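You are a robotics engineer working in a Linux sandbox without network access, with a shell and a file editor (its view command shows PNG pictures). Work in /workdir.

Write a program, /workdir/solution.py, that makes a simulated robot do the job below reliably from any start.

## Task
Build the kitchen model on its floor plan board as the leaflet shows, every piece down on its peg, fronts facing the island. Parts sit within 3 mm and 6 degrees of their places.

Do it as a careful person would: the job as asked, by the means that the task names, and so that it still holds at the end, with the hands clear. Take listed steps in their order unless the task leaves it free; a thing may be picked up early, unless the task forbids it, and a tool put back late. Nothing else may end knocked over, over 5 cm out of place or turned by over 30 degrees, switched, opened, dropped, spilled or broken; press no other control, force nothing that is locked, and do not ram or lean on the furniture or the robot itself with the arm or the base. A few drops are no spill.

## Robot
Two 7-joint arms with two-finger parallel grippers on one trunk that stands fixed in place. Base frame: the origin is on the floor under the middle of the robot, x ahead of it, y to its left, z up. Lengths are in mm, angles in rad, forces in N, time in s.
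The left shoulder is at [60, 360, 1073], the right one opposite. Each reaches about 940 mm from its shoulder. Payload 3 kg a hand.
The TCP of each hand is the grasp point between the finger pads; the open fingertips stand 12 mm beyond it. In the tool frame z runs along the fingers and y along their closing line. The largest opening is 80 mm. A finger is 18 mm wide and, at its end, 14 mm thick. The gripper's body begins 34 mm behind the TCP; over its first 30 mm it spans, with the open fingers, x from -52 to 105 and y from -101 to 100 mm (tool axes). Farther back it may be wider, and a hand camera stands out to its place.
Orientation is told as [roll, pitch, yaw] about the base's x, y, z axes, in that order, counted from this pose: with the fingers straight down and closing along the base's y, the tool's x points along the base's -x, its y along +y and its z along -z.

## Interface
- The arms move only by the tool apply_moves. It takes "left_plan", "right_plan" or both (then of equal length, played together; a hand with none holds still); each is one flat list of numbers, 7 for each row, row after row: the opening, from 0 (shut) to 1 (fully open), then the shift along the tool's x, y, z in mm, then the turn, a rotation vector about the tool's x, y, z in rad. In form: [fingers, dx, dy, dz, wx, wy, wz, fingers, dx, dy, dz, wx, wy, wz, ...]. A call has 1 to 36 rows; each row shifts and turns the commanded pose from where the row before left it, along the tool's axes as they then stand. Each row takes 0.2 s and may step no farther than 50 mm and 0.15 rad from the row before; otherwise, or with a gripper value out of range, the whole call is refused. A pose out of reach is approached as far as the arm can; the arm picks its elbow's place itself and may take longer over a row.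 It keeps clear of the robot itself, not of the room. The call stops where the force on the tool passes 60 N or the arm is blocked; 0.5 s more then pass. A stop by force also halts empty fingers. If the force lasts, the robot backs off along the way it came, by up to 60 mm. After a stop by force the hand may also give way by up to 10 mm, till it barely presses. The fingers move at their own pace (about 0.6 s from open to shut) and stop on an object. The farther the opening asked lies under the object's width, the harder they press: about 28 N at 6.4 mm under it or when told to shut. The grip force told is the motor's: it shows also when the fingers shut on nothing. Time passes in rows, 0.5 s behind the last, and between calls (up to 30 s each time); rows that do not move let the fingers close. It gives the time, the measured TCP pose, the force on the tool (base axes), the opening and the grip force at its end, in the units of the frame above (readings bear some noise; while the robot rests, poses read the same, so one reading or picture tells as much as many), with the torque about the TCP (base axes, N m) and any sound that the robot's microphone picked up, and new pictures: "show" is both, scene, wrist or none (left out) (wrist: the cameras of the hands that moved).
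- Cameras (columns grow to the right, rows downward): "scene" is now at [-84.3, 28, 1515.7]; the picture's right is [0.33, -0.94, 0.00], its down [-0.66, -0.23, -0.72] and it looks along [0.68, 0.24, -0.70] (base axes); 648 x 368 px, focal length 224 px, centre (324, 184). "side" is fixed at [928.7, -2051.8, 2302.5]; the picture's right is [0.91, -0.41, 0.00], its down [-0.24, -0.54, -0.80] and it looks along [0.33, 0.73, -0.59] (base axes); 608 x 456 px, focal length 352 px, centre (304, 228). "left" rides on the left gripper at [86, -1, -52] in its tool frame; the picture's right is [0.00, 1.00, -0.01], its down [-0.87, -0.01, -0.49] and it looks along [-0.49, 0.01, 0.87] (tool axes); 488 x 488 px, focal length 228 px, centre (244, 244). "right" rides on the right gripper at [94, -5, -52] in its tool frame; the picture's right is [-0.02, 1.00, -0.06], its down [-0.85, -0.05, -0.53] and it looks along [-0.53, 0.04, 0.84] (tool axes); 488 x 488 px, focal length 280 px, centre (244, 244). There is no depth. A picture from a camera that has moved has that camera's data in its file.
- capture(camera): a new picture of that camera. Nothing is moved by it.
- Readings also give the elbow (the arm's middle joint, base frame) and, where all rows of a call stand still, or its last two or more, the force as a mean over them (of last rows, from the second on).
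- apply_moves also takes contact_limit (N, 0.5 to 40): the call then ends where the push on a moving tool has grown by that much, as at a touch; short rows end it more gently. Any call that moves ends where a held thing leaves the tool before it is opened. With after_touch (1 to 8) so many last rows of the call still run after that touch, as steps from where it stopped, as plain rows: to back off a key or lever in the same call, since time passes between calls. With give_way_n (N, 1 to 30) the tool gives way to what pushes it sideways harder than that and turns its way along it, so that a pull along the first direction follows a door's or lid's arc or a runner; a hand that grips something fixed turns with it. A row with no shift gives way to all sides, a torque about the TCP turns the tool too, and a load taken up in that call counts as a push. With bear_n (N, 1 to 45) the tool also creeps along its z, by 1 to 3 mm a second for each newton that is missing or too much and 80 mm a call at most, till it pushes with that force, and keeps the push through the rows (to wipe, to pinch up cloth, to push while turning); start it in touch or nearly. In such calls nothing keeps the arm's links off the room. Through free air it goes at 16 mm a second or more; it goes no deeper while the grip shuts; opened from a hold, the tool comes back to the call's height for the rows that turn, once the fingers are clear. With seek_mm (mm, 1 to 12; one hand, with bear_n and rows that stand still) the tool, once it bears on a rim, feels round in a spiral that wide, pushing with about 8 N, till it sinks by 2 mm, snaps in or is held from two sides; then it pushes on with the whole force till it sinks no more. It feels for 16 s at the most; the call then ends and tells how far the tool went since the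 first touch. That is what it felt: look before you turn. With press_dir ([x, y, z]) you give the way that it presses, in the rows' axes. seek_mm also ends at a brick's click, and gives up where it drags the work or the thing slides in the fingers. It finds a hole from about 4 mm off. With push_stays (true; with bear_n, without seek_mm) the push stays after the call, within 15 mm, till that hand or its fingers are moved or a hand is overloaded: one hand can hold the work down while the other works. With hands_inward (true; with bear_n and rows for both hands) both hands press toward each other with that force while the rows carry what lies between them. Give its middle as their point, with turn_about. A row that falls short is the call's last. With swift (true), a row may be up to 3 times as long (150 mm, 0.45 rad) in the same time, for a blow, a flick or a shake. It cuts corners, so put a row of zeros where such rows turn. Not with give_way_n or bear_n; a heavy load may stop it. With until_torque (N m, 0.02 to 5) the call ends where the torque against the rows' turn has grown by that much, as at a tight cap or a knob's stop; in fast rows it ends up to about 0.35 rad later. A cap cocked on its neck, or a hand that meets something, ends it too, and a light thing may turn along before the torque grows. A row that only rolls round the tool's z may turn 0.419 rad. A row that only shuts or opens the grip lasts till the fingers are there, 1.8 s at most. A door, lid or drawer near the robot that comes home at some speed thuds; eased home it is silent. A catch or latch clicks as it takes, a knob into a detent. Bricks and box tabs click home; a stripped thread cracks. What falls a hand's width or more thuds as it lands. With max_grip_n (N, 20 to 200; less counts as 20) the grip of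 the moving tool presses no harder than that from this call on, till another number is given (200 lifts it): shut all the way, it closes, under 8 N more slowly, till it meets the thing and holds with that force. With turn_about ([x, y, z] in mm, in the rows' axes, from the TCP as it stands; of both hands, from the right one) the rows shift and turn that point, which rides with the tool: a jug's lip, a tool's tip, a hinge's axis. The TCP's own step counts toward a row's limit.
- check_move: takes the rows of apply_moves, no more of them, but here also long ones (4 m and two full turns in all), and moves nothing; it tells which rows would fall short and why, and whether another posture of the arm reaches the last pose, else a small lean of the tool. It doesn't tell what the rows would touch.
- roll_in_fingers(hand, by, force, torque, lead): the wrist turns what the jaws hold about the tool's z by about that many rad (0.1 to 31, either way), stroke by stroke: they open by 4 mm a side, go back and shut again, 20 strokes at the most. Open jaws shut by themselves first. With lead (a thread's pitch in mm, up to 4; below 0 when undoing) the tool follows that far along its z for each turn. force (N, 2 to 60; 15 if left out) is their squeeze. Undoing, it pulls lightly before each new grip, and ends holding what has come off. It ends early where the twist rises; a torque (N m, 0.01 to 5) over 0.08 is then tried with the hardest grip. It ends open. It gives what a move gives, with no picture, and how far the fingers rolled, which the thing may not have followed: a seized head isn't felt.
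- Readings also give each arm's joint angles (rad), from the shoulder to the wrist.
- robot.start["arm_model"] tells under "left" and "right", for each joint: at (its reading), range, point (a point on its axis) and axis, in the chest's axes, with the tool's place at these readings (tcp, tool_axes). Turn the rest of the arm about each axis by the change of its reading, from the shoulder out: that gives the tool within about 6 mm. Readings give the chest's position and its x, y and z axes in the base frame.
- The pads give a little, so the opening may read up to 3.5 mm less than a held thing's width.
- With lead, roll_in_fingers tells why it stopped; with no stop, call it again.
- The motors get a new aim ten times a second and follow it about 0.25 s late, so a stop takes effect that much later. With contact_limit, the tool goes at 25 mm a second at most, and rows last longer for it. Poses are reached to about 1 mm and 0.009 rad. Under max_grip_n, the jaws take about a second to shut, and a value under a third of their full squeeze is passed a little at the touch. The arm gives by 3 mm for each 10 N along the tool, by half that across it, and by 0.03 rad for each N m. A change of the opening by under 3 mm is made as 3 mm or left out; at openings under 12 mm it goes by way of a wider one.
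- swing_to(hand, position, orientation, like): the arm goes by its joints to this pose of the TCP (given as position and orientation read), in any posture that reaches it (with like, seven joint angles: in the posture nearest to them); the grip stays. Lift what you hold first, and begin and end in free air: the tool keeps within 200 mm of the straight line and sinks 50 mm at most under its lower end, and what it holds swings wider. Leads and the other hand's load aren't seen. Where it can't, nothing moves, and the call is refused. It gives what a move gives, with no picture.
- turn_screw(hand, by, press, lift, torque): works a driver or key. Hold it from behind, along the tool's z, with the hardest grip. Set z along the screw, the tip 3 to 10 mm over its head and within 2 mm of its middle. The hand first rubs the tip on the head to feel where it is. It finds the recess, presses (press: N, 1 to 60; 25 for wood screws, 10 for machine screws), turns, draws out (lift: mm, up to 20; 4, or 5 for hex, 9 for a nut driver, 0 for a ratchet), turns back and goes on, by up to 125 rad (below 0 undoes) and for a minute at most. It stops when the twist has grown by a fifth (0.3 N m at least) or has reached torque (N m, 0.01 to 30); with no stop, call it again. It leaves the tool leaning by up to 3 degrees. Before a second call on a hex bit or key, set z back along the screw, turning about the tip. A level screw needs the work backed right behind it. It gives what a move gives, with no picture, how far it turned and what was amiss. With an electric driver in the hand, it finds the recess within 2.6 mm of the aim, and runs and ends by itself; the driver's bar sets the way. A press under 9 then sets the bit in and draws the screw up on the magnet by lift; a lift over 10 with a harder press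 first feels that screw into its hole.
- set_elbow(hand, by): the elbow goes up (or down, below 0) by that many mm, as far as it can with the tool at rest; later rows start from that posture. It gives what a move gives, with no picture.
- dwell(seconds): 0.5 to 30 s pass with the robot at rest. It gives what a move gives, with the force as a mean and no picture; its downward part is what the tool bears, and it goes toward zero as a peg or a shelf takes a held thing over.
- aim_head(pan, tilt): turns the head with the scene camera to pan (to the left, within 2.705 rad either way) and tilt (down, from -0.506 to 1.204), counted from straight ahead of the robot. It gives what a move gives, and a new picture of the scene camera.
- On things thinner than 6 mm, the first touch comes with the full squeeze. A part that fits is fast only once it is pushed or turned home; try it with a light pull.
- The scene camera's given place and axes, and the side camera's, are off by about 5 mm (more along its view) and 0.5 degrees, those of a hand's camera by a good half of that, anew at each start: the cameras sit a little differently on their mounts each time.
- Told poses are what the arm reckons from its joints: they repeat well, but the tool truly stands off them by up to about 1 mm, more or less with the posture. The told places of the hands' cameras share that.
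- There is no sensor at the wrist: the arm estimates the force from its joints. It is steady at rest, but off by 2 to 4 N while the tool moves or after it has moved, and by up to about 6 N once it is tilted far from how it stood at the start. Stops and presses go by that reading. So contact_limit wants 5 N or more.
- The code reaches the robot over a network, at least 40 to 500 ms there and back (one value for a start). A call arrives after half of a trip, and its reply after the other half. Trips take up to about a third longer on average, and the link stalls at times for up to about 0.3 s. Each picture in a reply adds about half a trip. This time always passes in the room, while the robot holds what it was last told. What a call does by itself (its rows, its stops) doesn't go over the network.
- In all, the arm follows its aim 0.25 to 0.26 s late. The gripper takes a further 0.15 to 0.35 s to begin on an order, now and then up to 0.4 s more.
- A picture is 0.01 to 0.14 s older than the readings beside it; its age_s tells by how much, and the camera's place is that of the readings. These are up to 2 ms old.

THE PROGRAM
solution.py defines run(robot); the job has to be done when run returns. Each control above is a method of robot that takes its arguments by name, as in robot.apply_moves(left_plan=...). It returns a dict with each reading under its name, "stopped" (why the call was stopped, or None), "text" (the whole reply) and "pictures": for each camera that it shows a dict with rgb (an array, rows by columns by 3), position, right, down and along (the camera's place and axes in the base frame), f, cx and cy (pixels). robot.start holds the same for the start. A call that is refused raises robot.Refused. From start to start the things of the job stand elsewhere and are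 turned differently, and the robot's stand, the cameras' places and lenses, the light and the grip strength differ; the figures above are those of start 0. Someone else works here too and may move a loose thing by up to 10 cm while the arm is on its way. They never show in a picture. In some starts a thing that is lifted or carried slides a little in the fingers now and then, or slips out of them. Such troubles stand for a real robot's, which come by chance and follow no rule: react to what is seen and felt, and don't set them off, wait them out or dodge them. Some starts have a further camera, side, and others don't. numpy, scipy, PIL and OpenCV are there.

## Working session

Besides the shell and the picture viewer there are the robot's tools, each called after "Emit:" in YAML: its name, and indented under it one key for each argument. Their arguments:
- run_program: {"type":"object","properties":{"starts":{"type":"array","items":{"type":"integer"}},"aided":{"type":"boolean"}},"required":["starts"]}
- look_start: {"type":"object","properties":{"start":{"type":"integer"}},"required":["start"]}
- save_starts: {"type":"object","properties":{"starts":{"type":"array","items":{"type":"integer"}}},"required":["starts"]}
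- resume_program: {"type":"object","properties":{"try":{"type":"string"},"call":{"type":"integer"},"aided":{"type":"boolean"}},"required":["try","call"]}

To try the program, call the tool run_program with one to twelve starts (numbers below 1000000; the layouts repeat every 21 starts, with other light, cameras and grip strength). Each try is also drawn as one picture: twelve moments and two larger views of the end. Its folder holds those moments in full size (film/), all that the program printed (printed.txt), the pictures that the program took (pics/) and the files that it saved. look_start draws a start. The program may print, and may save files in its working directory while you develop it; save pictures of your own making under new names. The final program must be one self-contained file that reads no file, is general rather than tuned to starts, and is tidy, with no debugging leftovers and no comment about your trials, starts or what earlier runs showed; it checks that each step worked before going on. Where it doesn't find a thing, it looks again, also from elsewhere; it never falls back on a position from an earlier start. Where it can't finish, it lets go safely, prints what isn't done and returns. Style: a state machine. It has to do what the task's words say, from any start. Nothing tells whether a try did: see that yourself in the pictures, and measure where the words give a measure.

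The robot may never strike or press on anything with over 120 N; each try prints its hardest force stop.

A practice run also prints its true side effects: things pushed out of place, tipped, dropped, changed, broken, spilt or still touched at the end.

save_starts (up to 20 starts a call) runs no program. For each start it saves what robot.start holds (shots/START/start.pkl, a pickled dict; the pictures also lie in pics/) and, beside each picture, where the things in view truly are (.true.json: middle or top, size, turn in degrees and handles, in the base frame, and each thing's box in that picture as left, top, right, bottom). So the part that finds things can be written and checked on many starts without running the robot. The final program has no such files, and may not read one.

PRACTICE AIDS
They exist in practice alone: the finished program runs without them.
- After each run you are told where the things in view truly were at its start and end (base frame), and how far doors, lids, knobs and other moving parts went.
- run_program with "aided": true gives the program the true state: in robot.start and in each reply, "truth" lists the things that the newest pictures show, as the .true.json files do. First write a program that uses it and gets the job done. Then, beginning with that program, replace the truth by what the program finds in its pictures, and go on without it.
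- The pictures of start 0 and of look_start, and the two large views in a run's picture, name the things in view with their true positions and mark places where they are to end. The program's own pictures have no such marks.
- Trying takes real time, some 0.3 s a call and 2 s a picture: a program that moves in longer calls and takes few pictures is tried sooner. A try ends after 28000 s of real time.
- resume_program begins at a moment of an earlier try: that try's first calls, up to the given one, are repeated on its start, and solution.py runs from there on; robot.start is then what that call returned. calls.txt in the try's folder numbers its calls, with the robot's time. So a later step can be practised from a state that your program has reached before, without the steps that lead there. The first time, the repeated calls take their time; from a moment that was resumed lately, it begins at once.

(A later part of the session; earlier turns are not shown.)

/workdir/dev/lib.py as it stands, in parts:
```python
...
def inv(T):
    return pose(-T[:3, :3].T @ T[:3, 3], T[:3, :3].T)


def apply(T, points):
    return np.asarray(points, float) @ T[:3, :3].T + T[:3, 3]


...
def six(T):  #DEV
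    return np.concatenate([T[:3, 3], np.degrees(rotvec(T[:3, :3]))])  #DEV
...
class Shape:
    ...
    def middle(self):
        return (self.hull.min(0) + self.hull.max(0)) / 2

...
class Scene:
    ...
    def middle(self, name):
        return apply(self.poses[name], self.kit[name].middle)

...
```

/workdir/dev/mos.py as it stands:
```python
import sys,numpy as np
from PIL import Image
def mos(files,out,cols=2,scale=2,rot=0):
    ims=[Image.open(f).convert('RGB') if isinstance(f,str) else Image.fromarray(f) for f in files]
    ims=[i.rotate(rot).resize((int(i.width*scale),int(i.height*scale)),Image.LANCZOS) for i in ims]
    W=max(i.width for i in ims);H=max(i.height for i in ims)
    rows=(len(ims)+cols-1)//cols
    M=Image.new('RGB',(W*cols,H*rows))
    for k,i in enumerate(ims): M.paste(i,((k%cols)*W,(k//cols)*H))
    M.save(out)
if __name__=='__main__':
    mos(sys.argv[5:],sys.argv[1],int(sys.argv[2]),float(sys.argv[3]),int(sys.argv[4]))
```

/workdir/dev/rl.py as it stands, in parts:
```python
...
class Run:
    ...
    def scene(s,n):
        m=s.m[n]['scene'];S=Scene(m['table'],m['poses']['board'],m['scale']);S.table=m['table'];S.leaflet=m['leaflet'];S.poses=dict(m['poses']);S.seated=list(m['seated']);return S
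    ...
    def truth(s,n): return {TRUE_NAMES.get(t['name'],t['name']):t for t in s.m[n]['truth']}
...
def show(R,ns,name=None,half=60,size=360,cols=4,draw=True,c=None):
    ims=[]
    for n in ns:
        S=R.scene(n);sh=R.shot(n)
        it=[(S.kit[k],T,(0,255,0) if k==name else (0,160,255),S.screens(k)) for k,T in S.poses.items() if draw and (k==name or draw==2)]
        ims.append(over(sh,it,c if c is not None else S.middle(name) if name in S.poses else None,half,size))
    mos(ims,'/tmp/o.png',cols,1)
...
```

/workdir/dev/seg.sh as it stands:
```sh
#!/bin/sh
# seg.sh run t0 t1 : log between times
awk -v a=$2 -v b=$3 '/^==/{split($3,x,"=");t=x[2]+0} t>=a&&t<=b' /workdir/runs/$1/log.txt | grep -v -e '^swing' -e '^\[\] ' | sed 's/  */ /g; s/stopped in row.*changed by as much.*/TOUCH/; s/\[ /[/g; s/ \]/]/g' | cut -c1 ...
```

View /workdir/runs/023_start51/film.png

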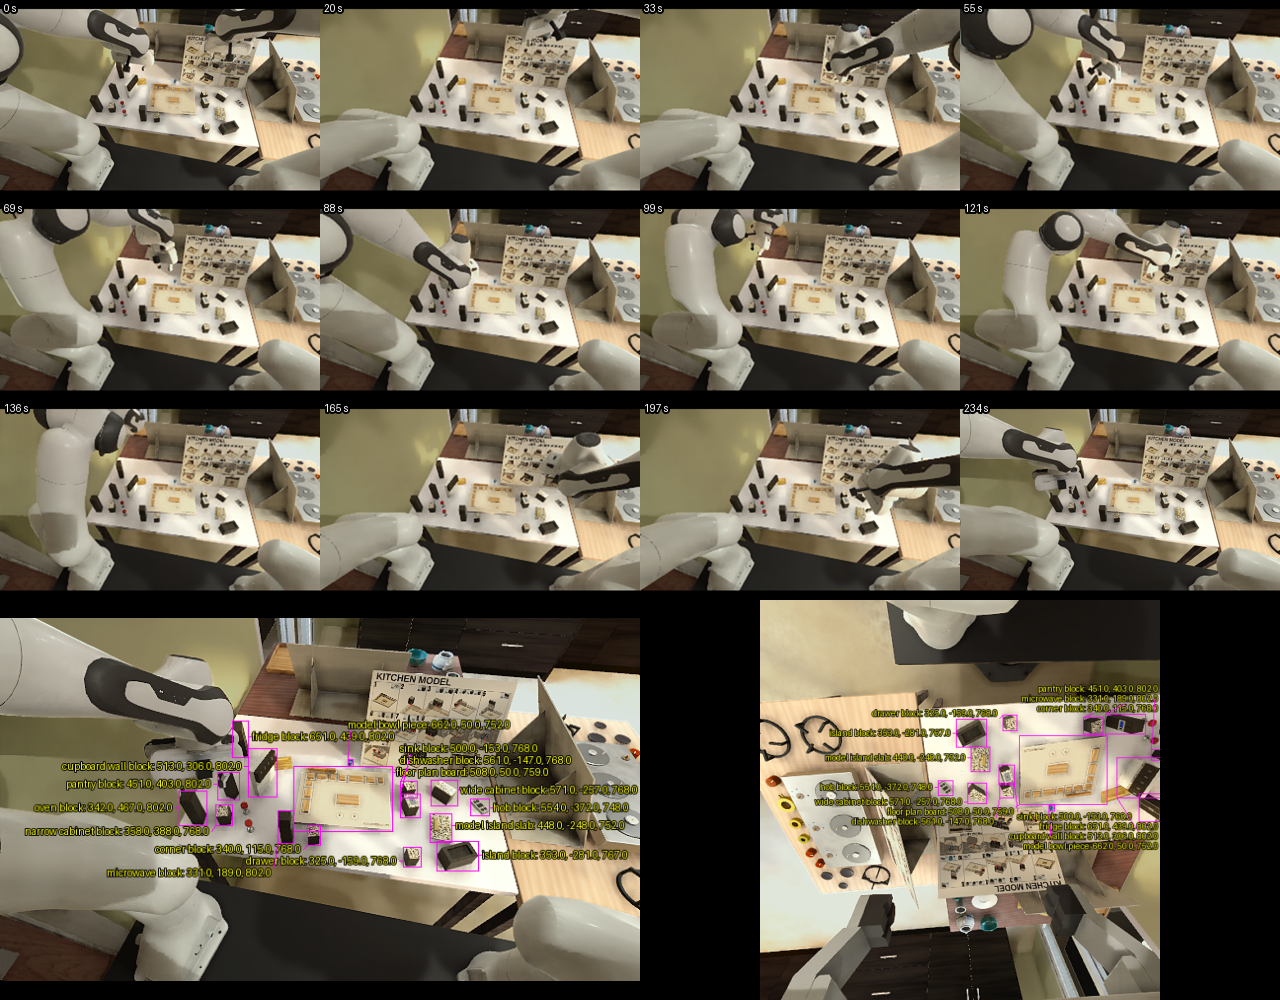

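```bash
cd /workdir/dev; python3 sm.py 022_start54 0 4000 200 | cut -c1-260 | head -70
```

```text
##### 022_start54
 L6 L6
74 SEARCH L23 unsure [oven] missing [] L3 found [microwave, fridge, oven, pantry] unsure [oven] missing [] L3 found [microwave, fridge, oven, pantry] unsure [] missing []
235 #161 corner L (0.3,0.5:0.2)
284 #190 narrow cabinet R>tbl !!#201 CARRY was stopped (INJECTED: the held thing left the tool)
314 SEARCH MOVED#201[narrow cabinet -28 72 -8 y-36 t90] MOVED#201[dishwasher -21 71 -9 y91 t90] L7 found [narrow cabinet, dishwasher] unsure [narrow cabinet] missing [] L3 found [narrow cabinet, dishw
433 #264 dishwasher L>tbl E#271[dish -0.1 1.1 0.3 y180 t90/90] E#275[dish -0.6 1.5 0.3 y176 t90/90] E#280[dish 0.6 0.0 1.7 y-1 t0/0] E#280[boar -2.0 -0.8 -0.7 y0 t0/0]
495 SEARCH L7 found [dishwasher] unsure [] missing []
532 #312 narrow cabinet R>tbl
532 #312 narrow cabinet L>tbl E#327[narr 1.7 -0.5 0.6 y0 t0/1]
579 SEARCH L7 found [narrow cabinet] unsure [] missing []
614 #360 narrow cabinet L !!#371 CARRY was stopped ( 24 (left hand): the held thing left the tool; 
652 SEARCH MOVED#371[narrow cabinet 297 380 -8 y-186 t90] L7 found [narrow cabinet] unsure [narrow cabinet] missing [] L3 found [narrow cabinet] unsure [narrow cabinet] missing [] L3 found [narrow cab
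743 #429 wall L>tbl !!#436 CARRY was stopped (INJECTED: the held thing left the tool)
766 SEARCH MOVED#436[oven 1 7 0 y11 t0] MOVED#436[pantry -103 17 -45 y129 t90] MOVED#436[wall -216 130 0 y198 t180] L7 found [wall] unsure [wall] missing [] L3 found [wall] unsure [wall] missing [] L3
887 #501 narrow cabinet R>tbl
934 SEARCH L7 found [narrow cabinet] unsure [] missing []
966 #546 narrow cabinet R (0.3,0.3:0.1)
1002 #566 oven R>tbl ?#570 pantry 0.056
1006 SEARCH L7 found [pantry] unsure [] missing [] E#594[pant -0.2 0.0 0.2 y171 t90/90]
1041 #594 oven R>tbl !!#606 CARRY was stopped (INJECTED: the held thing left the tool)
1079 SEARCH MOVED#606[oven 57 -73 -42 y-40 t90] MOVED#606[wall 8 9 0 y-11 t180] L7 found [oven, wall] unsure [oven, wall] missing [] L4 found [oven, wall] unsure [oven, wall] missing [] L4 found [oven
1265 #689 drawers L ?#695 rest 0.243
1306 SEARCH L6 found [] unsure [] missing []
1325 #713 drawers L ?#716 rest 0.25
1334 SEARCH L6 found [] unsure [] missing []
1351 #734 drawers L !!#739 GRASP was stopped ( 3 (left hand): the force on the tool passed its limit at 77 N (the readings are from after
1366 SEARCH L7 found [drawers] unsure [drawers] missing [] L3 found [drawers] unsure [drawers] missing [] L3 found [drawers] unsure [drawers] missing [] L3 found [drawers] unsure [drawers] missing []
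1481 #806 drawers L>tbl !!#809 GRASP was stopped ( 2 (left hand): the force on the tool changed by as much as was asked; 
1505 SEARCH MOVED#809[drawers 49 31 0 y-7 t0] L7 found [drawers] unsure [drawers] missing [] L3 found [drawers] unsure [drawers] missing [] L3 found [drawers] unsure [drawers] missing [] L3 found [dra
1586 #862 drawers L>tbl !!#865 GRASP was stopped ( 7 (left hand): the force on the tool passed its limit at 60 N (the readings are from after
1609 SEARCH L6 found [drawers] unsure [] missing []
1628 #887 drawers L !!#890 GRASP was stopped (it fell short) !!#890 RECOVER was stopped (it fell short)
1643 SEARCH L6 found [drawers] unsure [] missing []
1668 #920 drawers L !!#923 GRASP was stopped ( 2 (left hand): the force on the tool changed by as much as was asked; 
1688 SEARCH L6 found [drawers] unsure [] missing []
1706 #946 drawers L>tbl !!#949 GRASP was stopped ( 2 (left hand): the force on the tool changed by as much as was asked; 
1726 SEARCH !!#949 SEARCH was stopped (it fell short)
1728 SEARCH L6 found [drawers] unsure [] missing []
1753 #979 drawers L !!#983 GRASP was stopped ( 2 (left hand): the force on the tool changed by as much as was asked; 
1772 FINISH !!#983 FINISH was stopped ( 1 (left hand): the arm was blocked (forearm on something outside); 
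```

```bash
cd /workdir/dev && sh seg.sh 022_start54 1351 1365 200 | head -20; sh seg.sh 022_start54 1628 1642 200 | head -20; sh seg.sh 022_start54 1753 1800 200 | head; python3 -c "
from rl import *
R=Run('022_start54')
ns=[R.ns(734,739)[-1],R.ns(806,809)[-1],R.ns(862,865)[-1],R.ns(887,890)[-1],R.ns(920,923)[-1],R.ns(979,990)[-1]]
show(R,ns,None,cols=3,draw=2,size=440)
S=R.scene(ns[0]);print(six(S.table),six(S.leaflet),S.middle('drawers'),apply(inv(S.table),S.middle('drawers')))
for n in ns: print(n,six(R.m[n]['tool'])[:3],R.m[n]['tool'][:3,2],R.scene(n).middle('drawers'))
"
```

```text
== CHOOSE t=1351.1
route drawers 0.188 2.088
move drawers left tool [396.87 391.75 772.97] [-0. -0. -1.] 32.509 49.509 grip [0. 0. 33.35] to [554.26 150.82 752.63] True 0.0
== REACH t=1351.1
 pic 739 left
 presence rest 0.254 54 0.659
sight drawers [0.38 -0.22 0. 0. 0. 0.13] tool [0.17 0.5 -119.43 0.11 -0.11 0.34]
 ERR drawers [-0.7 -0.2 0.5] yaw 0.3 tilt 0.0 0
== GRASP t=1362.7
TROUBLE GRASP the left arm was stopped (stopped in row 3 (left hand): the force on the tool passed its limit at 77 N (the readings are from after the stop); the commanded pose is now the measured one)
== RECOVER t=1364.2
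== GRASP t=1637.6
TROUBLE GRASP the left arm was stopped (it fell short)
== RECOVER t=1639.9
TROUBLE RECOVER the left arm was stopped (it fell short)
== RECOVER t=1641.9
== CHOOSE t=1753.1
route drawers 6.967 2.914
move drawers left tool [445.33 422.5 784.85] [0.24 0.11 -0.97] 32.509 49.509 grip [-0.91 0. 45.23] to [554.2 150.31 752.63] True 0.0
== REACH t=1753.1
 pic 983 left
 presence rest 0.354 55 0.671
sight drawers [-0.07 -0.12 0. 0. 0. 0.28] tool [-27.75 -0.01 -105.77 0.08 -0.13 0.31]
 ERR drawers [-0.9 -0.3 0.5] yaw 0.0 tilt 0.0 0
== GRASP t=1768.7
TROUBLE GRASP the left arm was stopped (TOUCH
[549.38 104.63 739.62   0.     0.     6.07] [643.24  54.27 739.62   0.     0.     6.07] [396.87 391.75 764.55] [-121.29  301.64   24.92]
739 [396.9 392.1 892.4] [ 0. -0. -1.] [396.87 391.75 764.55]
809 [397.5 391.6 892.5] [-0.01 -0.01 -1.  ] [397.53 392.14 764.44]
865 [446.  423.  891.7] [-0. -0. -1.] [446.07 422.6  763.98]
890 [444.4 422.4 893.7] [ 0.24  0.11 -0.97] [445.86 422.89 764.55]
923 [446.2 422.6 892.7] [-0.  0. -1.] [446.09 422.61 764.55]
983 [444.8 422.1 894.2] [ 0.24  0.11 -0.97] [446.15 422.88 764.55]
```

View /tmp/o.png

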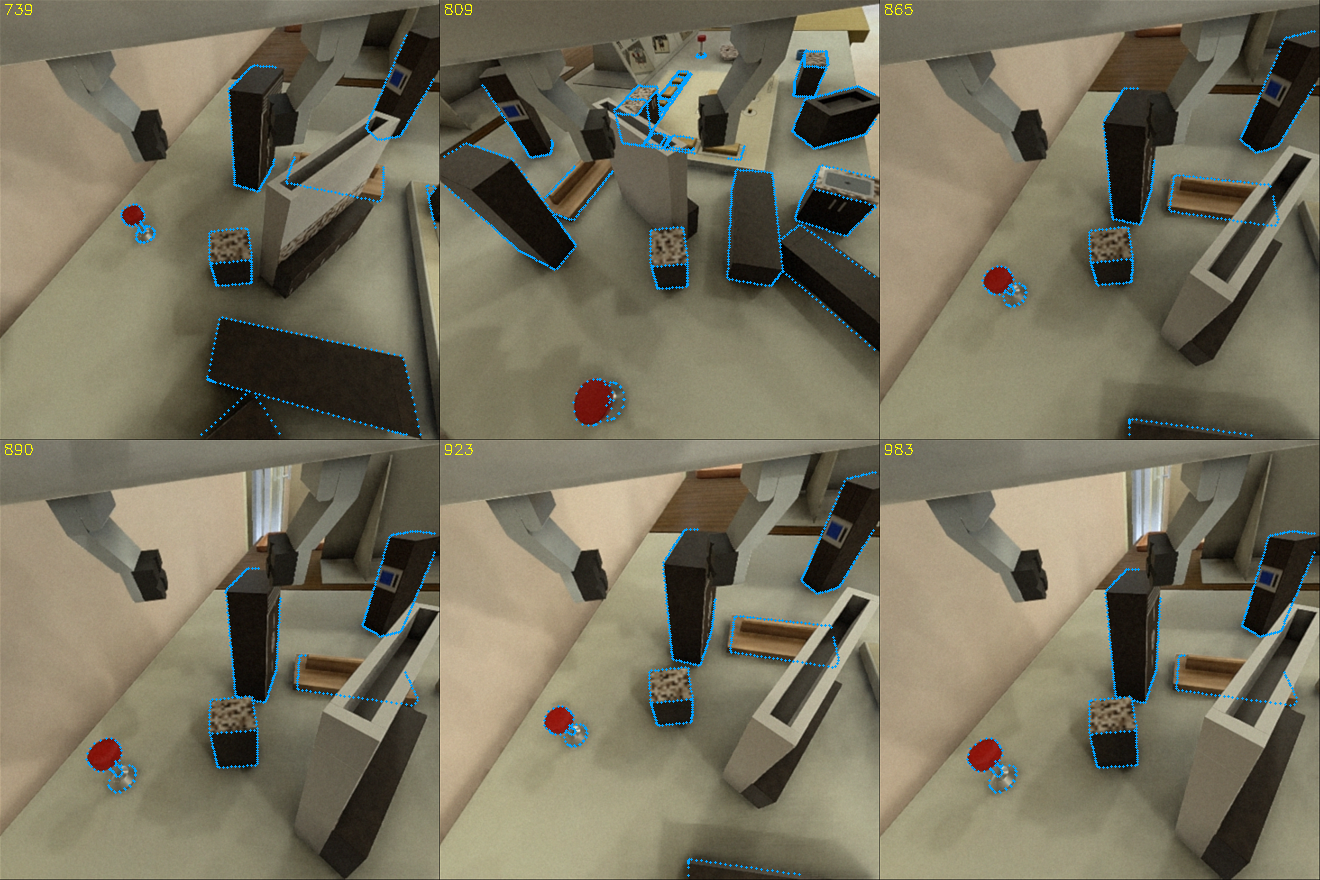

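```bash
cd /workdir/dev && for s in 52 53; do python3 sm.py 022_start$s 200 4000 200 | grep -v '^[0-9]* #[0-9]* [a-z ]* [LR] ([-0-9.,:]*)$' | cut -c1-230 | head -24; done
```

```text
##### 022_start52
80 SEARCH L23 unsure [drawers] missing [] L3 found [corner, narrow cabinet, drawers, dishwasher, sink, wide cabinet] unsure [drawers] missing [] L3 found [corner, narrow cabinet, drawers, dishwasher, 
362 #213 drawers L>tbl
400 #233 drawers R E#253[draw -1.0 1.8 -0.3 y-0 t0/0] (0.2,0.4:0.1)
764 #444 island L !!#453 CARRY was stopped (INJECTED: the held thing left the tool)
797 SEARCH MOVED#453[island -6 144 4 y80 t13] MOVED#453[hob -7 0 0 y-4 t0] L8 found [island] unsure [] missing [] E#487[isla 0.4 -0.0 -1.4 y0 t103/13]
842 #487 island L>tbl E#494[isla 0.4 -0.1 -1.4 y-0 t103/13] !!#494 GRASP was stopped ( 10 (left hand): the force on the tool changed by as much as was asked; 
884 SEARCH MOVED#494[island 0 1 -4 y-1 t90] MOVED#494[hob -11 -4 0 y-13 t0] L8 found [] unsure [] missing [island] L24 found [] unsure [] missing [island] L24 found [] unsure [] missing [island] L24 f
1263 SEARCH L24 found [] unsure [] missing [island] L24 found [] unsure [] missing [island] L24 found [] unsure [] missing [island] L24 found [] unsure [] missing [island] !!#1080 CHOOSE the island is
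1714 FINISH
##### 022_start53
76 SEARCH L23 unsure [narrow cabinet, drawers] missing [] L4 found [corner, narrow cabinet, drawers, dishwasher, sink, wide cabinet] unsure [narrow cabinet] missing [] L3 found [corner, narrow cabinet
319 #179 narrow cabinet R ~#198 L [0.7 1.3 0.5] ~#201 H [0.7 1.7 0.5] (-0.3,-0.1:0.5)
368 #211 drawers L>tbl
507 #286 sink R>tbl
549 #308 sink L E#328[boar -1.7 -0.0 -0.9 y0 t0/0] (-0.5,0.4:-0.1)
590 #333 wide cabinet L E#349[boar -1.7 0.7 -0.9 y0 t0/0] E#352[boar -1.7 0.6 -0.9 y0 t0/0] (-0.2,-0.2:-0.4)
666 #382 microwave L !!#389 GRASP was stopped ( 6 (left hand): the held thing left the tool; 
682 SEARCH L6 found [microwave] unsure [] missing []
788 #456 oven L (-0.6,0.4:-0.1) E#479[oven -0.9 1.7 0.4 y-0 t0/0]
827 #479 pantry R !!#489 CARRY was stopped (INJECTED: the held thing left the tool)
862 SEARCH MOVED#489[pantry 108 10 -44 y-192 t90] L6 found [pantry] unsure [] missing [] E#514[pant 1.3 0.2 -0.6 y-92 t90/90] !!#514 CHOOSE no hand can get the pantry to its peg
892 SEARCH L6 found [] unsure [] missing [] !!#532 CHOOSE no hand can get the pantry to its peg
928 SEARCH L6 found [] unsure [] missing [] !!#550 CHOOSE no hand can get the pantry to its peg
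957 SEARCH L6 found [] unsure [] missing [] !!#571 CHOOSE no hand can get the pantry to its peg
992 SEARCH L6 found [] unsure [] missing [] !!#590 CHOOSE no hand can get the pantry to its peg
1025 SEARCH L6 found [] unsure [] missing [] !!#611 CHOOSE no hand can get the pantry to its peg
1056 SEARCH L6 found [] unsure [] missing [] !!#629 CHOOSE no hand can get the pantry to its peg
1083 SEARCH L6 found [] unsure [] missing [] !!#647 CHOOSE no hand can get the pantry to its peg
1109 SEARCH L6 found [] unsure [] missing [] !!#665 CHOOSE no hand can get the pantry to its peg
1135 FINISH
```

```bash
cd /workdir/dev && for s in 57 58; do python3 sm.py 022_start$s 200 4000 200 | grep -v '^[0-9]* #[0-9]* [a-z ]* [LR] ([-0-9.,:]*)$' | cut -c1-190 | head -60; done
```

```text
##### 022_start57
79 SEARCH L23 unsure [wide cabinet] missing [] L3 found [corner, narrow cabinet, drawers, dishwasher, sink, wide cabinet] unsure [wide cabinet] missing [] L3 found [corner, narrow cabinet, d
317 #195 narrow cabinet R>tbl ?#202 pantry 0.278 E#202[narr -2.0 -0.0 -0.4 y1 t0/0]
332 SEARCH L6 found [] unsure [] missing []
364 #223 narrow cabinet R>tbl E#228[narr -1.8 -0.5 -0.4 y1 t0/0]
446 #270 drawers R>tbl
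482 #291 drawers R E#295[draw -2.0 0.7 -0.4 y-1 t0/0] E#299[draw -2.0 0.7 -0.4 y-0 t0/0] (0.1,-0.5:-0.6)
562 #342 sink L ~#359 L [ 3.8 7. 22.7] ~#365 L [ 5.6 6.4 23.7] ~#371 L [ 5.8 6.5 23.5] (0.3,0.1:0.5)
609 #377 wide cabinet L>tbl
636 SEARCH L7 found [wide cabinet] unsure [] missing []
666 #423 wide cabinet L>tbl
947 #584 island L !!#591 CARRY was stopped (INJECTED: the held thing left the tool)
965 SEARCH MOVED#591[island -7 7 1 y-20 t90] L6 found [island] unsure [] missing []
997 #619 island R>tbl !!#626 GRASP the fingers haven't got the island squarely
1034 SEARCH L8 found [island] unsure [] missing []
1058 #655 island L>tbl !!#665 GRASP the fingers haven't got the island squarely
1104 SEARCH L8 found [island] unsure [] missing []
1145 #697 island L>tbl !!#707 GRASP the fingers haven't got the island squarely
1190 SEARCH L8 found [island] unsure [] missing []
1229 #739 island R>tbl !!#746 GRASP the fingers haven't got the island squarely
1266 SEARCH L8 found [island] unsure [] missing []
1286 #773 island L>tbl E#790[boar -2.2 -1.1 -0.6 y-0 t0/0] E#795[isla 0.2 -16.6 5.8 y90 t90/90]
1352 SEARCH L6 found [island] unsure [] missing [] E#825[isla -0.1 -0.7 -0.9 y4 t90/90]
1395 #825 island L>tbl E#833[isla -0.8 -0.6 -0.9 y4 t90/90] E#837[isla -0.5 -0.4 -0.9 y4 t90/90] E#843[isla -0.6 -0.7 -0.5 y0 t0/180]
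1443 SEARCH L7 found [island] unsure [] missing []
1485 #877 island L !!#889 GRASP the fingers haven't got the island squarely
1517 SEARCH MOVED#889[island -1 2 -26 y0 t180] L7 found [island] unsure [] missing [] E#914[isla 0.1 0.3 -0.6 y0 t0/180]
1543 #914 island L E#917[isla -0.2 0.2 -0.6 y0 t0/180] E#921[isla -0.2 -0.0 -0.6 y0 t0/180] !!#921 GRASP the fingers haven't got the island squarely
1561 SEARCH MOVED#921[island 2 -3 0 y0 t180] L7 found [island] unsure [] missing []
1591 #947 island L>tbl E#966[isla -1.5 13.8 5.0 y-0 t70/90]
1640 SEARCH L6 found [island] unsure [] missing [] E#992[isla -0.4 -0.7 -0.8 y-21 t90/90]
1674 #992 island R>tbl E#998[isla -1.0 0.0 -0.8 y-22 t90/90] E#1002[isla -1.0 0.5 -0.8 y-21 t90/90] E#1013[isla -1.1 0.2 3.4 y1 t5/0]
1744 SEARCH L6 found [island] unsure [] missing []
1800 #1055 slab L>tbl !!#1063 CARRY was stopped (INJECTED: the held thing left the tool)
1822 SEARCH MOVED#1063[slab -15 -10 0 y44 t0] L6 found [slab] unsure [] missing []
1839 #1086 slab R>tbl !!#1092 GRASP was stopped ( 4 (right hand): the force on the tool changed by as much as was asked; 
1866 SEARCH L7 found [slab] unsure [] missing []
1888 #1118 slab R>tbl MOVED#1121[slab -1 0 0 y1 t5] E#1125[slab 0.1 2.3 -0.8 y-1 t1/5] ~#1132 H [-3.4 1.6 0.2] E#1132[slab -1.4 1.7 -0.8 y-1 t0/2] E#1137[slab -5.5 -0.7 -1.0 y0 t0/0]
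1959 #1162 bowl L !!#1170 CARRY was stopped (INJECTED: the held thing left the tool)
1980 SEARCH MOVED#1170[bowl -75 79 2 y-73 t86] L7 found [bowl] unsure [] missing [] E#1196[bowl -0.4 -0.5 -0.9 y-0 t80/86]
2002 #1196 bowl L>tbl E#1199[bowl -0.7 -0.6 -0.9 y-0 t80/86] E#1203[bowl -0.7 -0.2 -0.9 y0 t80/86] E#1208[bowl -0.4 0.0 -0.2 y0 t0/7]
2037 SEARCH L6 found [bowl] unsure [] missing []
2094 #1256 hob L !!#1260 GRASP was stopped ( 3 (left hand): the force on the tool changed by as much as was asked; 
2104 SEARCH L6 found [hob] unsure [] missing []
2129 #1284 hob R !!#1291 GRASP was stopped ( 3 (right hand): the force on the tool changed by as much as was asked; 
2159 SEARCH L6 found [hob] unsure [] missing [] E#1317[hob -0.5 -0.9 0.4 y0 t6/0]
2189 #1317 hob L E#1320[hob 0.4 0.8 0.4 y0 t6/0] !!#1320 GRASP was stopped ( 4 (left hand): the force on the tool changed by as much as was asked; 
2205 SEARCH L6 found [hob] unsure [] missing []
2224 #1343 hob R !!#1351 GRASP was stopped ( 3 (right hand): the force on the tool changed by as much as was asked; 
2252 SEARCH L6 found [hob] unsure [] missing []
2271 #1374 hob R !!#1377 GRASP was stopped ( 3 (right hand): the force on the tool changed by as much as was asked; 
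2286 SEARCH L6 found [hob] unsure [] missing []
2311 #1403 hob R !!#1406 GRASP was stopped ( 3 (right hand): the force on the tool changed by as much as was asked; 
2325 SEARCH L6 found [hob] unsure [] missing []
2354 #1431 hob R
2354 #1431 hob L !!#1434 GRASP was stopped ( 3 (left hand): the force on the tool changed by as much as was asked; 
2370 SEARCH L6 found [hob] unsure [] missing []
2392 #1458 hob L !!#1461 GRASP was stopped ( 3 (left hand): the force on the tool changed by as much as was asked; 
2408 SEARCH L6 found [hob] unsure [] missing []
2430 #1486 hob R !!#1500 CARRY was stopped (INJECTED: the held thing left the tool)
##### 022_start58
80 SEARCH L23 unsure [dishwasher] missing [] L3 found [corner, narrow cabinet, drawers, dishwasher, sink, wide cabinet] unsure [dishwasher] missing [] L3 found [corner, narrow cabinet, drawe
271 #167 narrow cabinet L>tbl
326 #206 drawers L>tbl
385 #248 dishwasher R>tbl
739 #460 island L !!#467 CARRY was stopped (INJECTED: the held thing left the tool)
756 SEARCH MOVED#467[island 59 47 8 y-335 t14] L6 found [island] unsure [] missing [] E#489[isla 0.8 -0.3 -1.1 y0 t166/14]
775 #489 right stool L>tbl E#492[righ 110.2 -160.4 -0.6 y-0 t0/0] E#496[righ 110.4 -160.5 -0.6 y-0 t0/0] !!#496 CARRY was stopped (INJECTED: the held thing left the tool)
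804 SEARCH L6 found [right stool] unsure [] missing [] E#526[righ 47.9 -160.2 -8.7 y-0 t90/0]
839 #526 island R>tbl E#530[isla 1.6 -0.1 -1.1 y0 t166/14] !!#530 GRASP was stopped ( 9 (right hand): the force on the tool changed by as much as was asked; 
862 SEARCH MOVED#530[island -39 -34 -8 y-2 t0] L7 found [island] unsure [] missing [] E#558[isla 0.7 0.0 -0.8 y-0 t90/0]
896 #558 island R>tbl E#563[isla 0.9 0.1 -0.8 y-0 t90/0] E#567[isla 2.0 0.0 -0.8 y1 t90/0] ~#572 H [ 2.1 -0.5 0.4] E#572[isla -0.3 -0.4 -0.7 y-0 t90/40] E#577[isla -4.5 -9.1 18.4 y1 t90/0]
961 SEARCH L6 found [island] unsure [] missing [] E#600[isla 0.6 0.5 -0.7 y0 t90/0]
986 #600 island R>tbl E#603[isla 0.4 0.3 -0.7 y-0 t90/0] E#607[isla 0.6 1.4 -0.7 y0 t90/0] E#612[isla 1.1 1.2 -0.4 y-0 t90/41] ?#617 island 0.348 E#617[isla -4.7 -9.1 18.4 y1 t90/0]
1035 SEARCH L6 found [island] unsure [] missing [] E#639[isla 0.1 0.6 -0.8 y0 t90/0]
1061 #639 island R>tbl E#642[isla 0.2 0.3 -0.8 y-0 t90/0] E#646[isla 0.4 1.5 -0.8 y-0 t90/0] E#652[isla 1.1 1.4 0.7 y-0 t90/40] ?#657 island 0.348 E#657[isla -3.8 -7.6 18.4 y0 t90/0]
1111 SEARCH L6 found [island] unsure [] missing [] E#676[isla 0.0 -0.1 -0.6 y0 t90/0]
1134 #676 island R>tbl E#679[isla 0.1 0.0 -0.6 y0 t90/0] E#683[isla 0.1 1.2 -0.6 y-0 t90/0] E#689[isla 0.9 0.9 0.6 y-0 t90/40] ?#694 island 0.352 E#694[isla -4.5 -10.0 18.4 y0 t90/0]
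1185 SEARCH L6 found [island] unsure [] missing [] E#717[isla 0.9 -0.1 -0.7 y0 t90/0]
1212 #717 island R>tbl E#720[isla 0.6 -0.4 -0.7 y-0 t90/0] E#724[isla 0.9 0.8 -0.7 y2 t90/0] E#729[isla 0.6 0.8 -0.7 y-0 t90/40] ?#734 island 0.333 E#734[isla -5.3 -10.8 18.4 y1 t90/0]
1263 SEARCH L6 found [island, bowl] unsure [] missing [] E#756[isla 0.6 0.2 -1.0 y-0 t89/0] E#756[bowl 1.4 0.7 1.1 y-0 t167/0]
1287 #756 island R>tbl E#759[isla 0.6 0.4 -1.0 y0 t89/0] E#763[isla 0.6 1.8 -1.0 y0 t89/0] ~#770 H [ 2.6 -1.1 0.3] E#770[isla 0.2 0.1 -0.0 y0 t90/40] ?#775 island 0.333 E#775[isla -5.0 -10.2
1345 SEARCH L6 found [island] unsure [] missing [] E#794[isla 1.1 0.4 -0.9 y0 t90/0]
1365 #794 island R>tbl E#797[isla 1.0 0.4 -0.9 y-0 t90/0] E#801[isla 1.5 1.2 -0.9 y-2 t90/0] E#807[isla 2.2 1.9 0.4 y-0 t90/40] ?#812 island 0.338 E#812[isla -3.8 -8.5 18.4 y-0 t90/0]
1420 SEARCH L6 found [island] unsure [] missing [] E#835[isla 0.2 0.5 -1.1 y-0 t90/0]
1448 #835 island R>tbl E#838[isla 0.4 0.4 -1.1 y-0 t90/0] E#842[isla 1.7 1.4 -1.1 y0 t90/0] E#848[isla 0.5 1.0 -1.7 y-0 t90/5] E#853[isla 0.4 0.1 3.5 y0 t90/0]
1503 SEARCH L6 found [island] unsure [] missing [] E#872[isla 0.5 0.4 -1.1 y-0 t90/0]
1521 #872 island R>tbl E#875[isla 0.6 0.6 -1.1 y-0 t90/0] E#879[isla 2.3 1.3 -1.1 y-0 t90/0] E#885[isla 1.2 1.6 0.6 y0 t90/30] E#890[isla 0.9 1.6 15.4 y-0 t90/0]
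1579 SEARCH L6 found [island] unsure [] missing [] E#909[isla 0.1 -0.3 -0.9 y-0 t90/0]
1601 #909 island R>tbl E#912[isla -0.1 -0.6 -0.9 y-0 t90/0] E#916[isla 1.0 0.4 -0.9 y0 t90/0] E#922[isla 1.5 0.7 -0.2 y0 t90/40] E#927[isla -2.7 -5.7 18.4 y1 t90/0]
1656 SEARCH L6 found [island] unsure [] missing [] E#947[isla 0.6 -0.2 -0.9 y-0 t90/0]
1680 #947 island R>tbl E#950[isla 0.7 0.0 -0.9 y-0 t90/0] E#954[isla 0.8 0.8 -0.9 y2 t90/0] E#959[isla 0.8 0.5 0.4 y0 t90/40] ?#964 island 0.343 E#964[isla -4.6 -9.1 18.4 y1 t90/0]
1731 SEARCH L6 found [island] unsure [] missing [] E#989[isla 0.4 0.1 -0.8 y0 t90/0]
1765 #989 island R>tbl E#992[isla 0.2 0.2 -0.8 y0 t90/0] E#996[isla 0.3 1.4 -0.8 y-0 t90/0] E#1002[isla -0.0 -0.4 -1.5 y0 t90/69] E#1007[isla 4.6 -7.3 5.3 y-2 t90/90]
1819 SEARCH L6 found [island] unsure [] missing [] E#1029[isla -0.2 0.1 -0.4 y43 t89/90]
1846 #1029 island R>tbl E#1032[isla -0.7 0.2 -0.4 y43 t89/90] E#1036[isla -0.5 0.4 -0.4 y43 t89/90]
1884 SEARCH L6 found [island] unsure [] missing [] E#1073[isla 0.4 0.1 -1.1 y-0 t90/0]
1915 #1073 island R>tbl E#1076[isla 0.3 -0.2 -1.1 y-0 t90/0] E#1080[isla 0.5 1.4 -1.1 y-0 t90/0] E#1086[isla 1.4 1.3 -0.3 y0 t90/40] E#1091[isla -3.6 -6.8 18.4 y0 t90/0]
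1967 SEARCH L6 found [island] unsure [] missing [] E#1110[isla -0.1 0.1 -0.5 y1 t90/0]
1986 #1110 island R>tbl E#1113[isla -0.1 -0.3 -0.5 y0 t90/0] E#1117[isla -0.0 0.9 -0.5 y-0 t90/0] E#1122[isla 1.0 0.7 -0.3 y0 t90/40] E#1127[isla -3.0 -7.1 18.4 y0 t90/0]
2040 SEARCH L6 found [island] unsure [] missing [] E#1149[isla 0.8 0.4 -0.8 y0 t90/0]
2063 #1149 island R>tbl E#1152[isla 0.6 0.5 -0.8 y0 t90/0] E#1156[isla 0.6 1.8 -0.8 y0 t90/0] ~#1162 H [ 2. -1.1 0.1] E#1162[isla 0.2 -0.2 -0.6 y-0 t90/40] E#1167[isla -5.0 -9.1 18.4 y1 t90/
2116 SEARCH L6 found [island] unsure [] missing [] E#1186[isla 0.0 0.1 -0.7 y0 t90/0]
2135 #1186 island R>tbl E#1189[isla 0.1 0.2 -0.7 y0 t90/0] E#1193[isla 0.0 1.0 -0.7 y0 t90/0] E#1198[isla 0.8 1.0 0.3 y-0 t90/40] ?#1203 island 0.352 E#1203[isla -4.2 -7.3 18.4 y0 t90/0]
2186 SEARCH L6 found [island] unsure [] missing [] E#1226[isla 0.0 0.8 -0.8 y0 t90/0]
2216 #1226 island R>tbl E#1229[isla -0.0 0.6 -0.8 y-0 t90/0] E#1233[isla -0.1 1.8 -0.8 y-0 t90/0] E#1239[isla 0.2 1.2 0.1 y0 t90/39] ?#1244 island 0.343 E#1244[isla -4.3 -8.7 18.4 y1 t90/0]
2268 SEARCH L6 found [island] unsure [] missing [] E#1263[isla 0.8 -0.1 -0.4 y-0 t90/0]
2290 #1263 island R>tbl E#1266[isla 0.5 -0.0 -0.4 y-0 t90/0] E#1270[isla 0.7 0.4 -0.4 y0 t90/0] E#1275[isla 0.7 -0.0 0.3 y-0 t90/40] E#1280[isla -3.4 -6.9 18.4 y1 t90/0]
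2340 SEARCH L6 found [island] unsure [] missing [] E#1303[isla 0.7 -0.1 -0.7 y-0 t90/0]
2367 #1303 island R>tbl E#1306[isla 0.4 0.1 -0.7 y-0 t90/0] E#1310[isla 0.5 1.5 -0.7 y-0 t90/0] E#1315[isla 0.7 0.4 -0.9 y-0 t90/30] E#1320[isla 1.9 2.1 15.4 y0 t90/0]
2417 SEARCH L6 found [island] unsure [] missing [] E#1339[isla 0.3 -0.0 -1.2 y0 t90/0]
2438 #1339 island R>tbl E#1342[isla 0.4 0.2 -1.2 y-0 t90/0] E#1346[isla 1.8 1.2 -1.2 y-0 t90/0] E#1352[isla 0.4 0.9 -2.3 y-0 t90/49] E#1357[isla 8.9 12.4 20.3 y0 t90/0]
2496 SEARCH L7 found [island] unsure [] missing [] E#1379[isla 0.9 0.1 -0.7 y0 t90/0]
2517 #1379 island R>tbl E#1382[isla 0.7 0.2 -0.7 y0 t90/0] E#1386[isla 1.6 1.1 -0.7 y0 t90/0] ~#1392 H [ 2. -0.9 0.5] E#1392[isla -0.2 -0.4 -0.7 y-0 t90/40] E#1397[isla -4.9 -10.8 18.4 y1 t9
2568 SEARCH L6 found [island] unsure [] missing [] E#1416[isla 0.8 -0.4 -0.8 y0 t89/0]
2589 #1416 island R>tbl E#1419[isla 0.6 -0.3 -0.8 y-0 t89/0] E#1423[isla 0.8 1.3 -0.8 y-0 t89/0] ~#1429 H [ 1.9 -2.6 -2.3] E#1429[isla -0.5 -1.0 1.4 y0 t90/10] E#1434[isla 2.0 0.8 6.3 y-2 t9
2642 SEARCH L6 found [island] unsure [] missing [] E#1453[isla 0.6 0.4 -0.8 y-0 t91/0]
2665 #1453 island R>tbl E#1456[isla 0.4 0.3 -0.8 y0 t91/0] E#1460[isla 1.2 1.6 -0.8 y2 t91/0] E#1467[isla 1.2 1.5 0.3 y0 t90/40] ?#1472 island 0.342 E#1472[isla -3.9 -8.1 18.4 y0 t90/0]
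2722 SEARCH L6 found [island] unsure [] missing [] E#1493[isla 0.6 0.1 -0.8 y0 t90/0]
2756 #1493 island R>tbl E#1498[isla 0.5 -0.3 -0.8 y-0 t90/0] E#1502[isla 0.4 1.2 -0.8 y-0 t90/0] E#1508[isla 0.4 1.9 -0.2 y-0 t90/29] E#1513[isla 4.4 6.5 15.4 y-1 t90/0]
```

```bash
cd /workdir/dev && sh seg.sh 022_start57 2094 2104 200 | head -12; sh seg.sh 022_start57 2271 2286 200 | head -12; sh seg.sh 022_start57 2430 2470 200 | head -14; python3 -c "
from rl import *
R=Run('022_start57')
ns=[R.ns(1256,1260)[-1],R.ns(1284,1291)[-1],R.ns(1374,1377)[-1]]+R.ns(1487,1499)[:3]
show(R,ns,'hob',half=70,cols=3,draw=2,size=400)
S=R.scene(ns[0]);print(six(S.table),S.scale,S.middle('hob'),R.truth(ns[0])['hob'])
"; cat src/15_model.py
```

```text
== CHOOSE t=2094.3
route hob 1.344 2.234
move hob left tool [297.26 136.96 749.96] [-0. -0. -1.] 53.488 70.488 grip [-0. -0. 13.] to [461.49 235.88 800.61] True 0.0
== REACH t=2094.3
 pic 1260 left
sight hob [0.25 -0.1 0. 0. 0. -0.15] tool [-1.04 0.47 -138.14 -0.11 0.23 -0.34]
 ERR hob [0. 0.1 -0.2] yaw 0.2 tilt 0.0 0
== GRASP t=2098.0
TROUBLE GRASP the left arm was stopped (TOUCH
== RECOVER t=2101.8
== CHOOSE t=2271.1
route hob 3.196 3.236
move hob right tool [297.27 140.24 751.88] [0.05 0.25 -0.97] 53.488 70.488 grip [0. -3.93 14.92] to [459.89 235.21 800.61] True 0.0
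== REACH t=2271.1
 pic 1377 right
sight hob [0.25 -0.25 0. 0. 0. 0.25] tool [-35.21 -0.24 -133.35 -0.07 0.1 0.17]
 ERR hob [-0.7 -0.3 -0.2] yaw 0.6 tilt 0.0 0
== GRASP t=2280.1
TROUBLE GRASP the right arm was stopped (TOUCH
== RECOVER t=2284.0
== GRASP t=2460.2
 pic 1500 right
sight hob [0.08 0.3 0. -0. -0. 0.4] tool [-0.43 -2.07 -0.54 -0.33 0.2 -0.26]
 ERR hob [-0.7 -0.4 -0.8] yaw 0.5 tilt 0.7 0
closed 52.5 53.488 [-2.2 0.3 7.]
[518.95 235.66 736.96   0.     0.     4.89] 1.0697540242533683 [297.26 136.96 741.78] {'name': 'hob block', 'centre': [297.0, 137.0, 742.0], 'size': [54.0, 26.0, 10.0], 'yaw': 169.0, 'tilt': 0, 'foot_top_z': [737.0, 747.0]}


# ---------------------------------------------------------------- the kit, at its nominal size
# A piece's frame stands on its underside: x along its width, its front towards -y.
# The board's frame has x along the back row and y towards that row.

BOARD_SIZE, BOARD_TOP = (270, 210), 12.0
PEG_INSET, PEG_HEIGHT, PIN_RADIUS = 11.2, 6.5, 2.7
DEPTH, LOW, TALL = 30.0, 46.0, 108.0
TABLE_SIZE, USUAL_HEIGHT = (606, 958), 740.0

CABINETS = {    # width, height, then x, y and turn on the board
    "corner": (32, LOW, -106, 68.5, 0), "narrow cabinet": (38, LOW, -70, 68.5, 0),
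    "drawers": (26, LOW, -37, 68.5, 0), "dishwasher": (29, LOW, -107, 38, np.pi / 2),
    "sink": (44, LOW, -107, 0.5, np.pi / 2), "wide cabinet": (54, LOW, -107, -49.5, np.pi / 2),
    "microwave": (30, TALL, -8, 68.5, 0), "fridge": (52, TALL, 34, 68.5, 0),
    "oven": (35, TALL, 78.5, 68.5, 0), "pantry": (25, TALL, 109.5, 68.5, 0)}
SEATS = {name: pose((x, y, BOARD_TOP), rot_z(turn)) for name, (_, _, x, y, turn) in CABINETS.items()}
SEATS.update({"wall": pose((-73, 92.5, BOARD_TOP)), "island": pose((12, -15.5, BOARD_TOP)),
              "slab": pose((12, -19, BOARD_TOP + 37)), "hob": pose((12, -4.5, BOARD_TOP + 47.5)),
              "bowl": pose((12, -31.7, BOARD_TOP + 47.5)),
              "left stool": pose((-9, -71.5, BOARD_TOP)), "right stool": pose((33, -71.5, BOARD_TOP))})
FOOTPRINTS = {name: (sizes[0], DEPTH) for name, sizes in CABINETS.items()}
FOOTPRINTS.update({"wall": (98, 16), "island": (76, 44)})
STOOLS = ("left stool", "right stool")
ORDER = ("corner", "narrow cabinet", "drawers", "dishwasher", "sink", "wide cabinet", "wall", "microwave", "fridge",
         "oven", "pantry", "island", "slab", "bowl", "hob", *STOOLS)
PIECES = (*ORDER, "rest")
CARRIERS = {"slab": "island", "bowl": "slab", "hob": "slab"}
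FAMILIES = (ORDER[7:11], ("wall",), ("island",), ORDER[:6], ("slab",), ("hob",), ("bowl",), STOOLS, ("rest",))
FRONTS = {      # handles and panels: x, width, lower and upper end
    "narrow cabinet": [(-3.5, 2, 25, 38), (3.5, 2, 25, 38)], "sink": [(-3.5, 2, 25, 38), (3.5, 2, 25, 38)],
    "drawers": [(0, 13, 35, 37), (0, 13, 22, 24), (0, 13, 10, 12)], "dishwasher": [(0, 27, 4.5, 36)],
    "wide cabinet": [(-13, 2, 25, 38), (5, 2, 25, 38), (23, 2, 25, 38)], "pantry": [(8, 2, 42, 64)],
    "microwave": [(0, 27, 55, 79), (-2.8, 16, 60.5, 74), (9, 4, 60.5, 74)],
    "oven": [(0, 32, 16.5, 81), (0, 22, 51, 66), (0, 22, 23, 37.5)],
    "fridge": [(0, 48, 91, 104), (0, 2, 5, 90.5), (-3.5, 2, 43, 64), (3.5, 2, 43, 64)]}


def peg_outline(name, inset):
    width, depth = FOOTPRINTS[name]
    return apply(SEATS[name], lifted(rectangle(width - inset, depth - inset), 0))[:, :2]


def board_shape():
    shape = Shape(4.0).prism(rectangle(*BOARD_SIZE), 0, BOARD_TOP)
    for name in FOOTPRINTS:
        shape.printed(peg_outline(name, 0.5), BOARD_TOP)
        shape.prism(peg_outline(name, PEG_INSET), BOARD_TOP, BOARD_TOP + (15 if name == "wall" else 5.4), "wood")
    for name in STOOLS:
        shape.printed(circle(9.7, *SEATS[name][:2, 3]), BOARD_TOP)
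        shape.prism(circle(PIN_RADIUS, *SEATS[name][:2, 3], sides=8), BOARD_TOP, BOARD_TOP + 5, "wood")
    return shape


def cabinet_shape(name):
    width, height = CABINETS[name][:2]
    outline = rectangle(width, DEPTH)
    if height == TALL:
        shape, top = Shape().prism(outline, 0, TALL, "dark"), TALL
    else:
        top = LOW - 3.5
        shape = Shape().prism(outline, 0, top, "dark", UP).prism(outline, top, LOW, "stone", -UP)
    if name == "sink":
        shape.uncover(shape.skin[:, 1, 2] > 0.9)
    return shape.fronted(FRONTS[name], top) if name in FRONTS else shape


def island_shape():
    shape = Shape().prism(rectangle(76, 44), 0, 43, "dark")
    rims = [span for side in (-1, 1) for span in ((27.5 * side, 38 * side, -22, 22, 36, 43),
                                                  (-38, 38, 13.8 * side, 22 * side, 36, 43))]
    shape.boxes = Boxes.spanning((-38, 38, -22, 22, 0, 36.5), *rims)
    return shape


def slab_shape():
    x = np.linspace(-41, 41, 7)
    plate = np.concatenate([np.column_stack([x, -28.5 + 7 * (x / 41) ** 2]),
                            [[41.1, 3], [41, 28.5], [14, 28.6], [-14, 28.6], [-41, 28.5], [-41.1, 3]]])
    return (Shape(2.0).prism(rectangle(54, 26, 0, 3.5), 0, 6).prism(plate, 6, 10.5, "stone")
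            .prism(rectangle(35, 12, 0, 14.5), 10.5, 15, "wood").prism(circle(2.5, 0, -12.7, 8), 10.5, 15, "wood"))


def hob_shape():
    shape = Shape(2.5).prism(rectangle(49.4, 23.5), 0, 9, "steel").printed(rectangle(11.6, 18.3), 9, "dark")
    for x, y in itertools.product((-15, 15), (-5, 5)):
        shape.printed(circle(4.7, x, y, 8), 9, "dark")
    shape.key = shape.boxes, "stone"
    return shape


SHAPES = {name: cabinet_shape(name) for name in CABINETS}
SHAPES.update({
    "wall": Shape(4.0).prism(rectangle(98, 16), 0, TALL, "plain").prism(rectangle(98, 14, 0, -15), 68, TALL, "dark",
                                                                        (0, 1, 0)),
    "island": island_shape(), "slab": slab_shape(), "hob": hob_shape(),
    "bowl": Shape().prism(circle(7.9), 5.8, 14.9, "blue", -UP, circle(8.8)).prism(circle(7.4), 0, 5.8, "blue", UP),
    "rest": Shape(4.0).prism(rectangle(104, 52), 0, 8.5, "wood").prism(rectangle(90, 6), 8.5, 27)})
SHAPES.update(dict.fromkeys(STOOLS, Shape().prism(circle(10), 0, 1.6, "steel", UP)
                            .prism(circle(10), 1.6, 8, "steel", -UP, circle(5)).prism(circle(2.4, sides=8), 8, 29, "steel")
                            .prism(circle(9.9), 29.2, 37.4, "red")))
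BOARD, PADS = board_shape(), pads_shape()
TABLE = Shape(12.0).prism(rectangle(*TABLE_SIZE), -1, 0, "plain")
LEAFLET_PLACE = pose((70, -35, 0))
LEAFLET = Boxes.spanning((0, 160, -440, 0, 0, 325)).at(pose(R=rot([0, 0.52, 0])))
WALL_GAP = 29.0             # between the table's left edge and the room's wall
BACKSTOP = TABLE_SIZE[1] / 2 + WALL_GAP
ROOM = Boxes.spanning(      # round the table: the room's wall, and the things on the other tables
    (-1500, 1500, 478, 700, -700, 1500), (-200, 900, -900, -560, -40, 320), (303, 900, -900, 480, -40, 320))


def kit_at(scale):
    """The shapes of a kit of that size; the wall's wooden rest isn't part of the model."""
    return {name: shape if name == "rest" else shape.scaled(scale) for name, shape in {**SHAPES, "board": BOARD}.items()}


def earlier(name):
    return PIECES[:PIECES.index(name)]


def peg_height(name):
    return 16.0 if name == "wall" else PEG_HEIGHT


def turns_alike(name):
    """In how many turns about its upright axis a piece looks and fits the same."""
    return 24 if name in ("bowl", *STOOLS) else 2 if name in ("corner", "island", "hob", "rest") else 1


def standing_turns(name):
    """The ways a piece can be set down and picked up again, upright first."""
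    rolls = {"wall": (0, 180, -90), "slab": (0, 180), "bowl": (0, 80, 180), "rest": (0,)}.get(
        name, (0, 90, 180) if turns_alike(name) > 1 else (0, 90, -90, 180))
    sideways = () if turns_alike(name) > 2 or name in ("slab", "rest", "hob") else (90, -90)[:3 - turns_alike(name)]
    return [rot([np.radians(a), 0, 0]) for a in rolls] + [rot([0, np.radians(a), 0]) for a in sideways]
```

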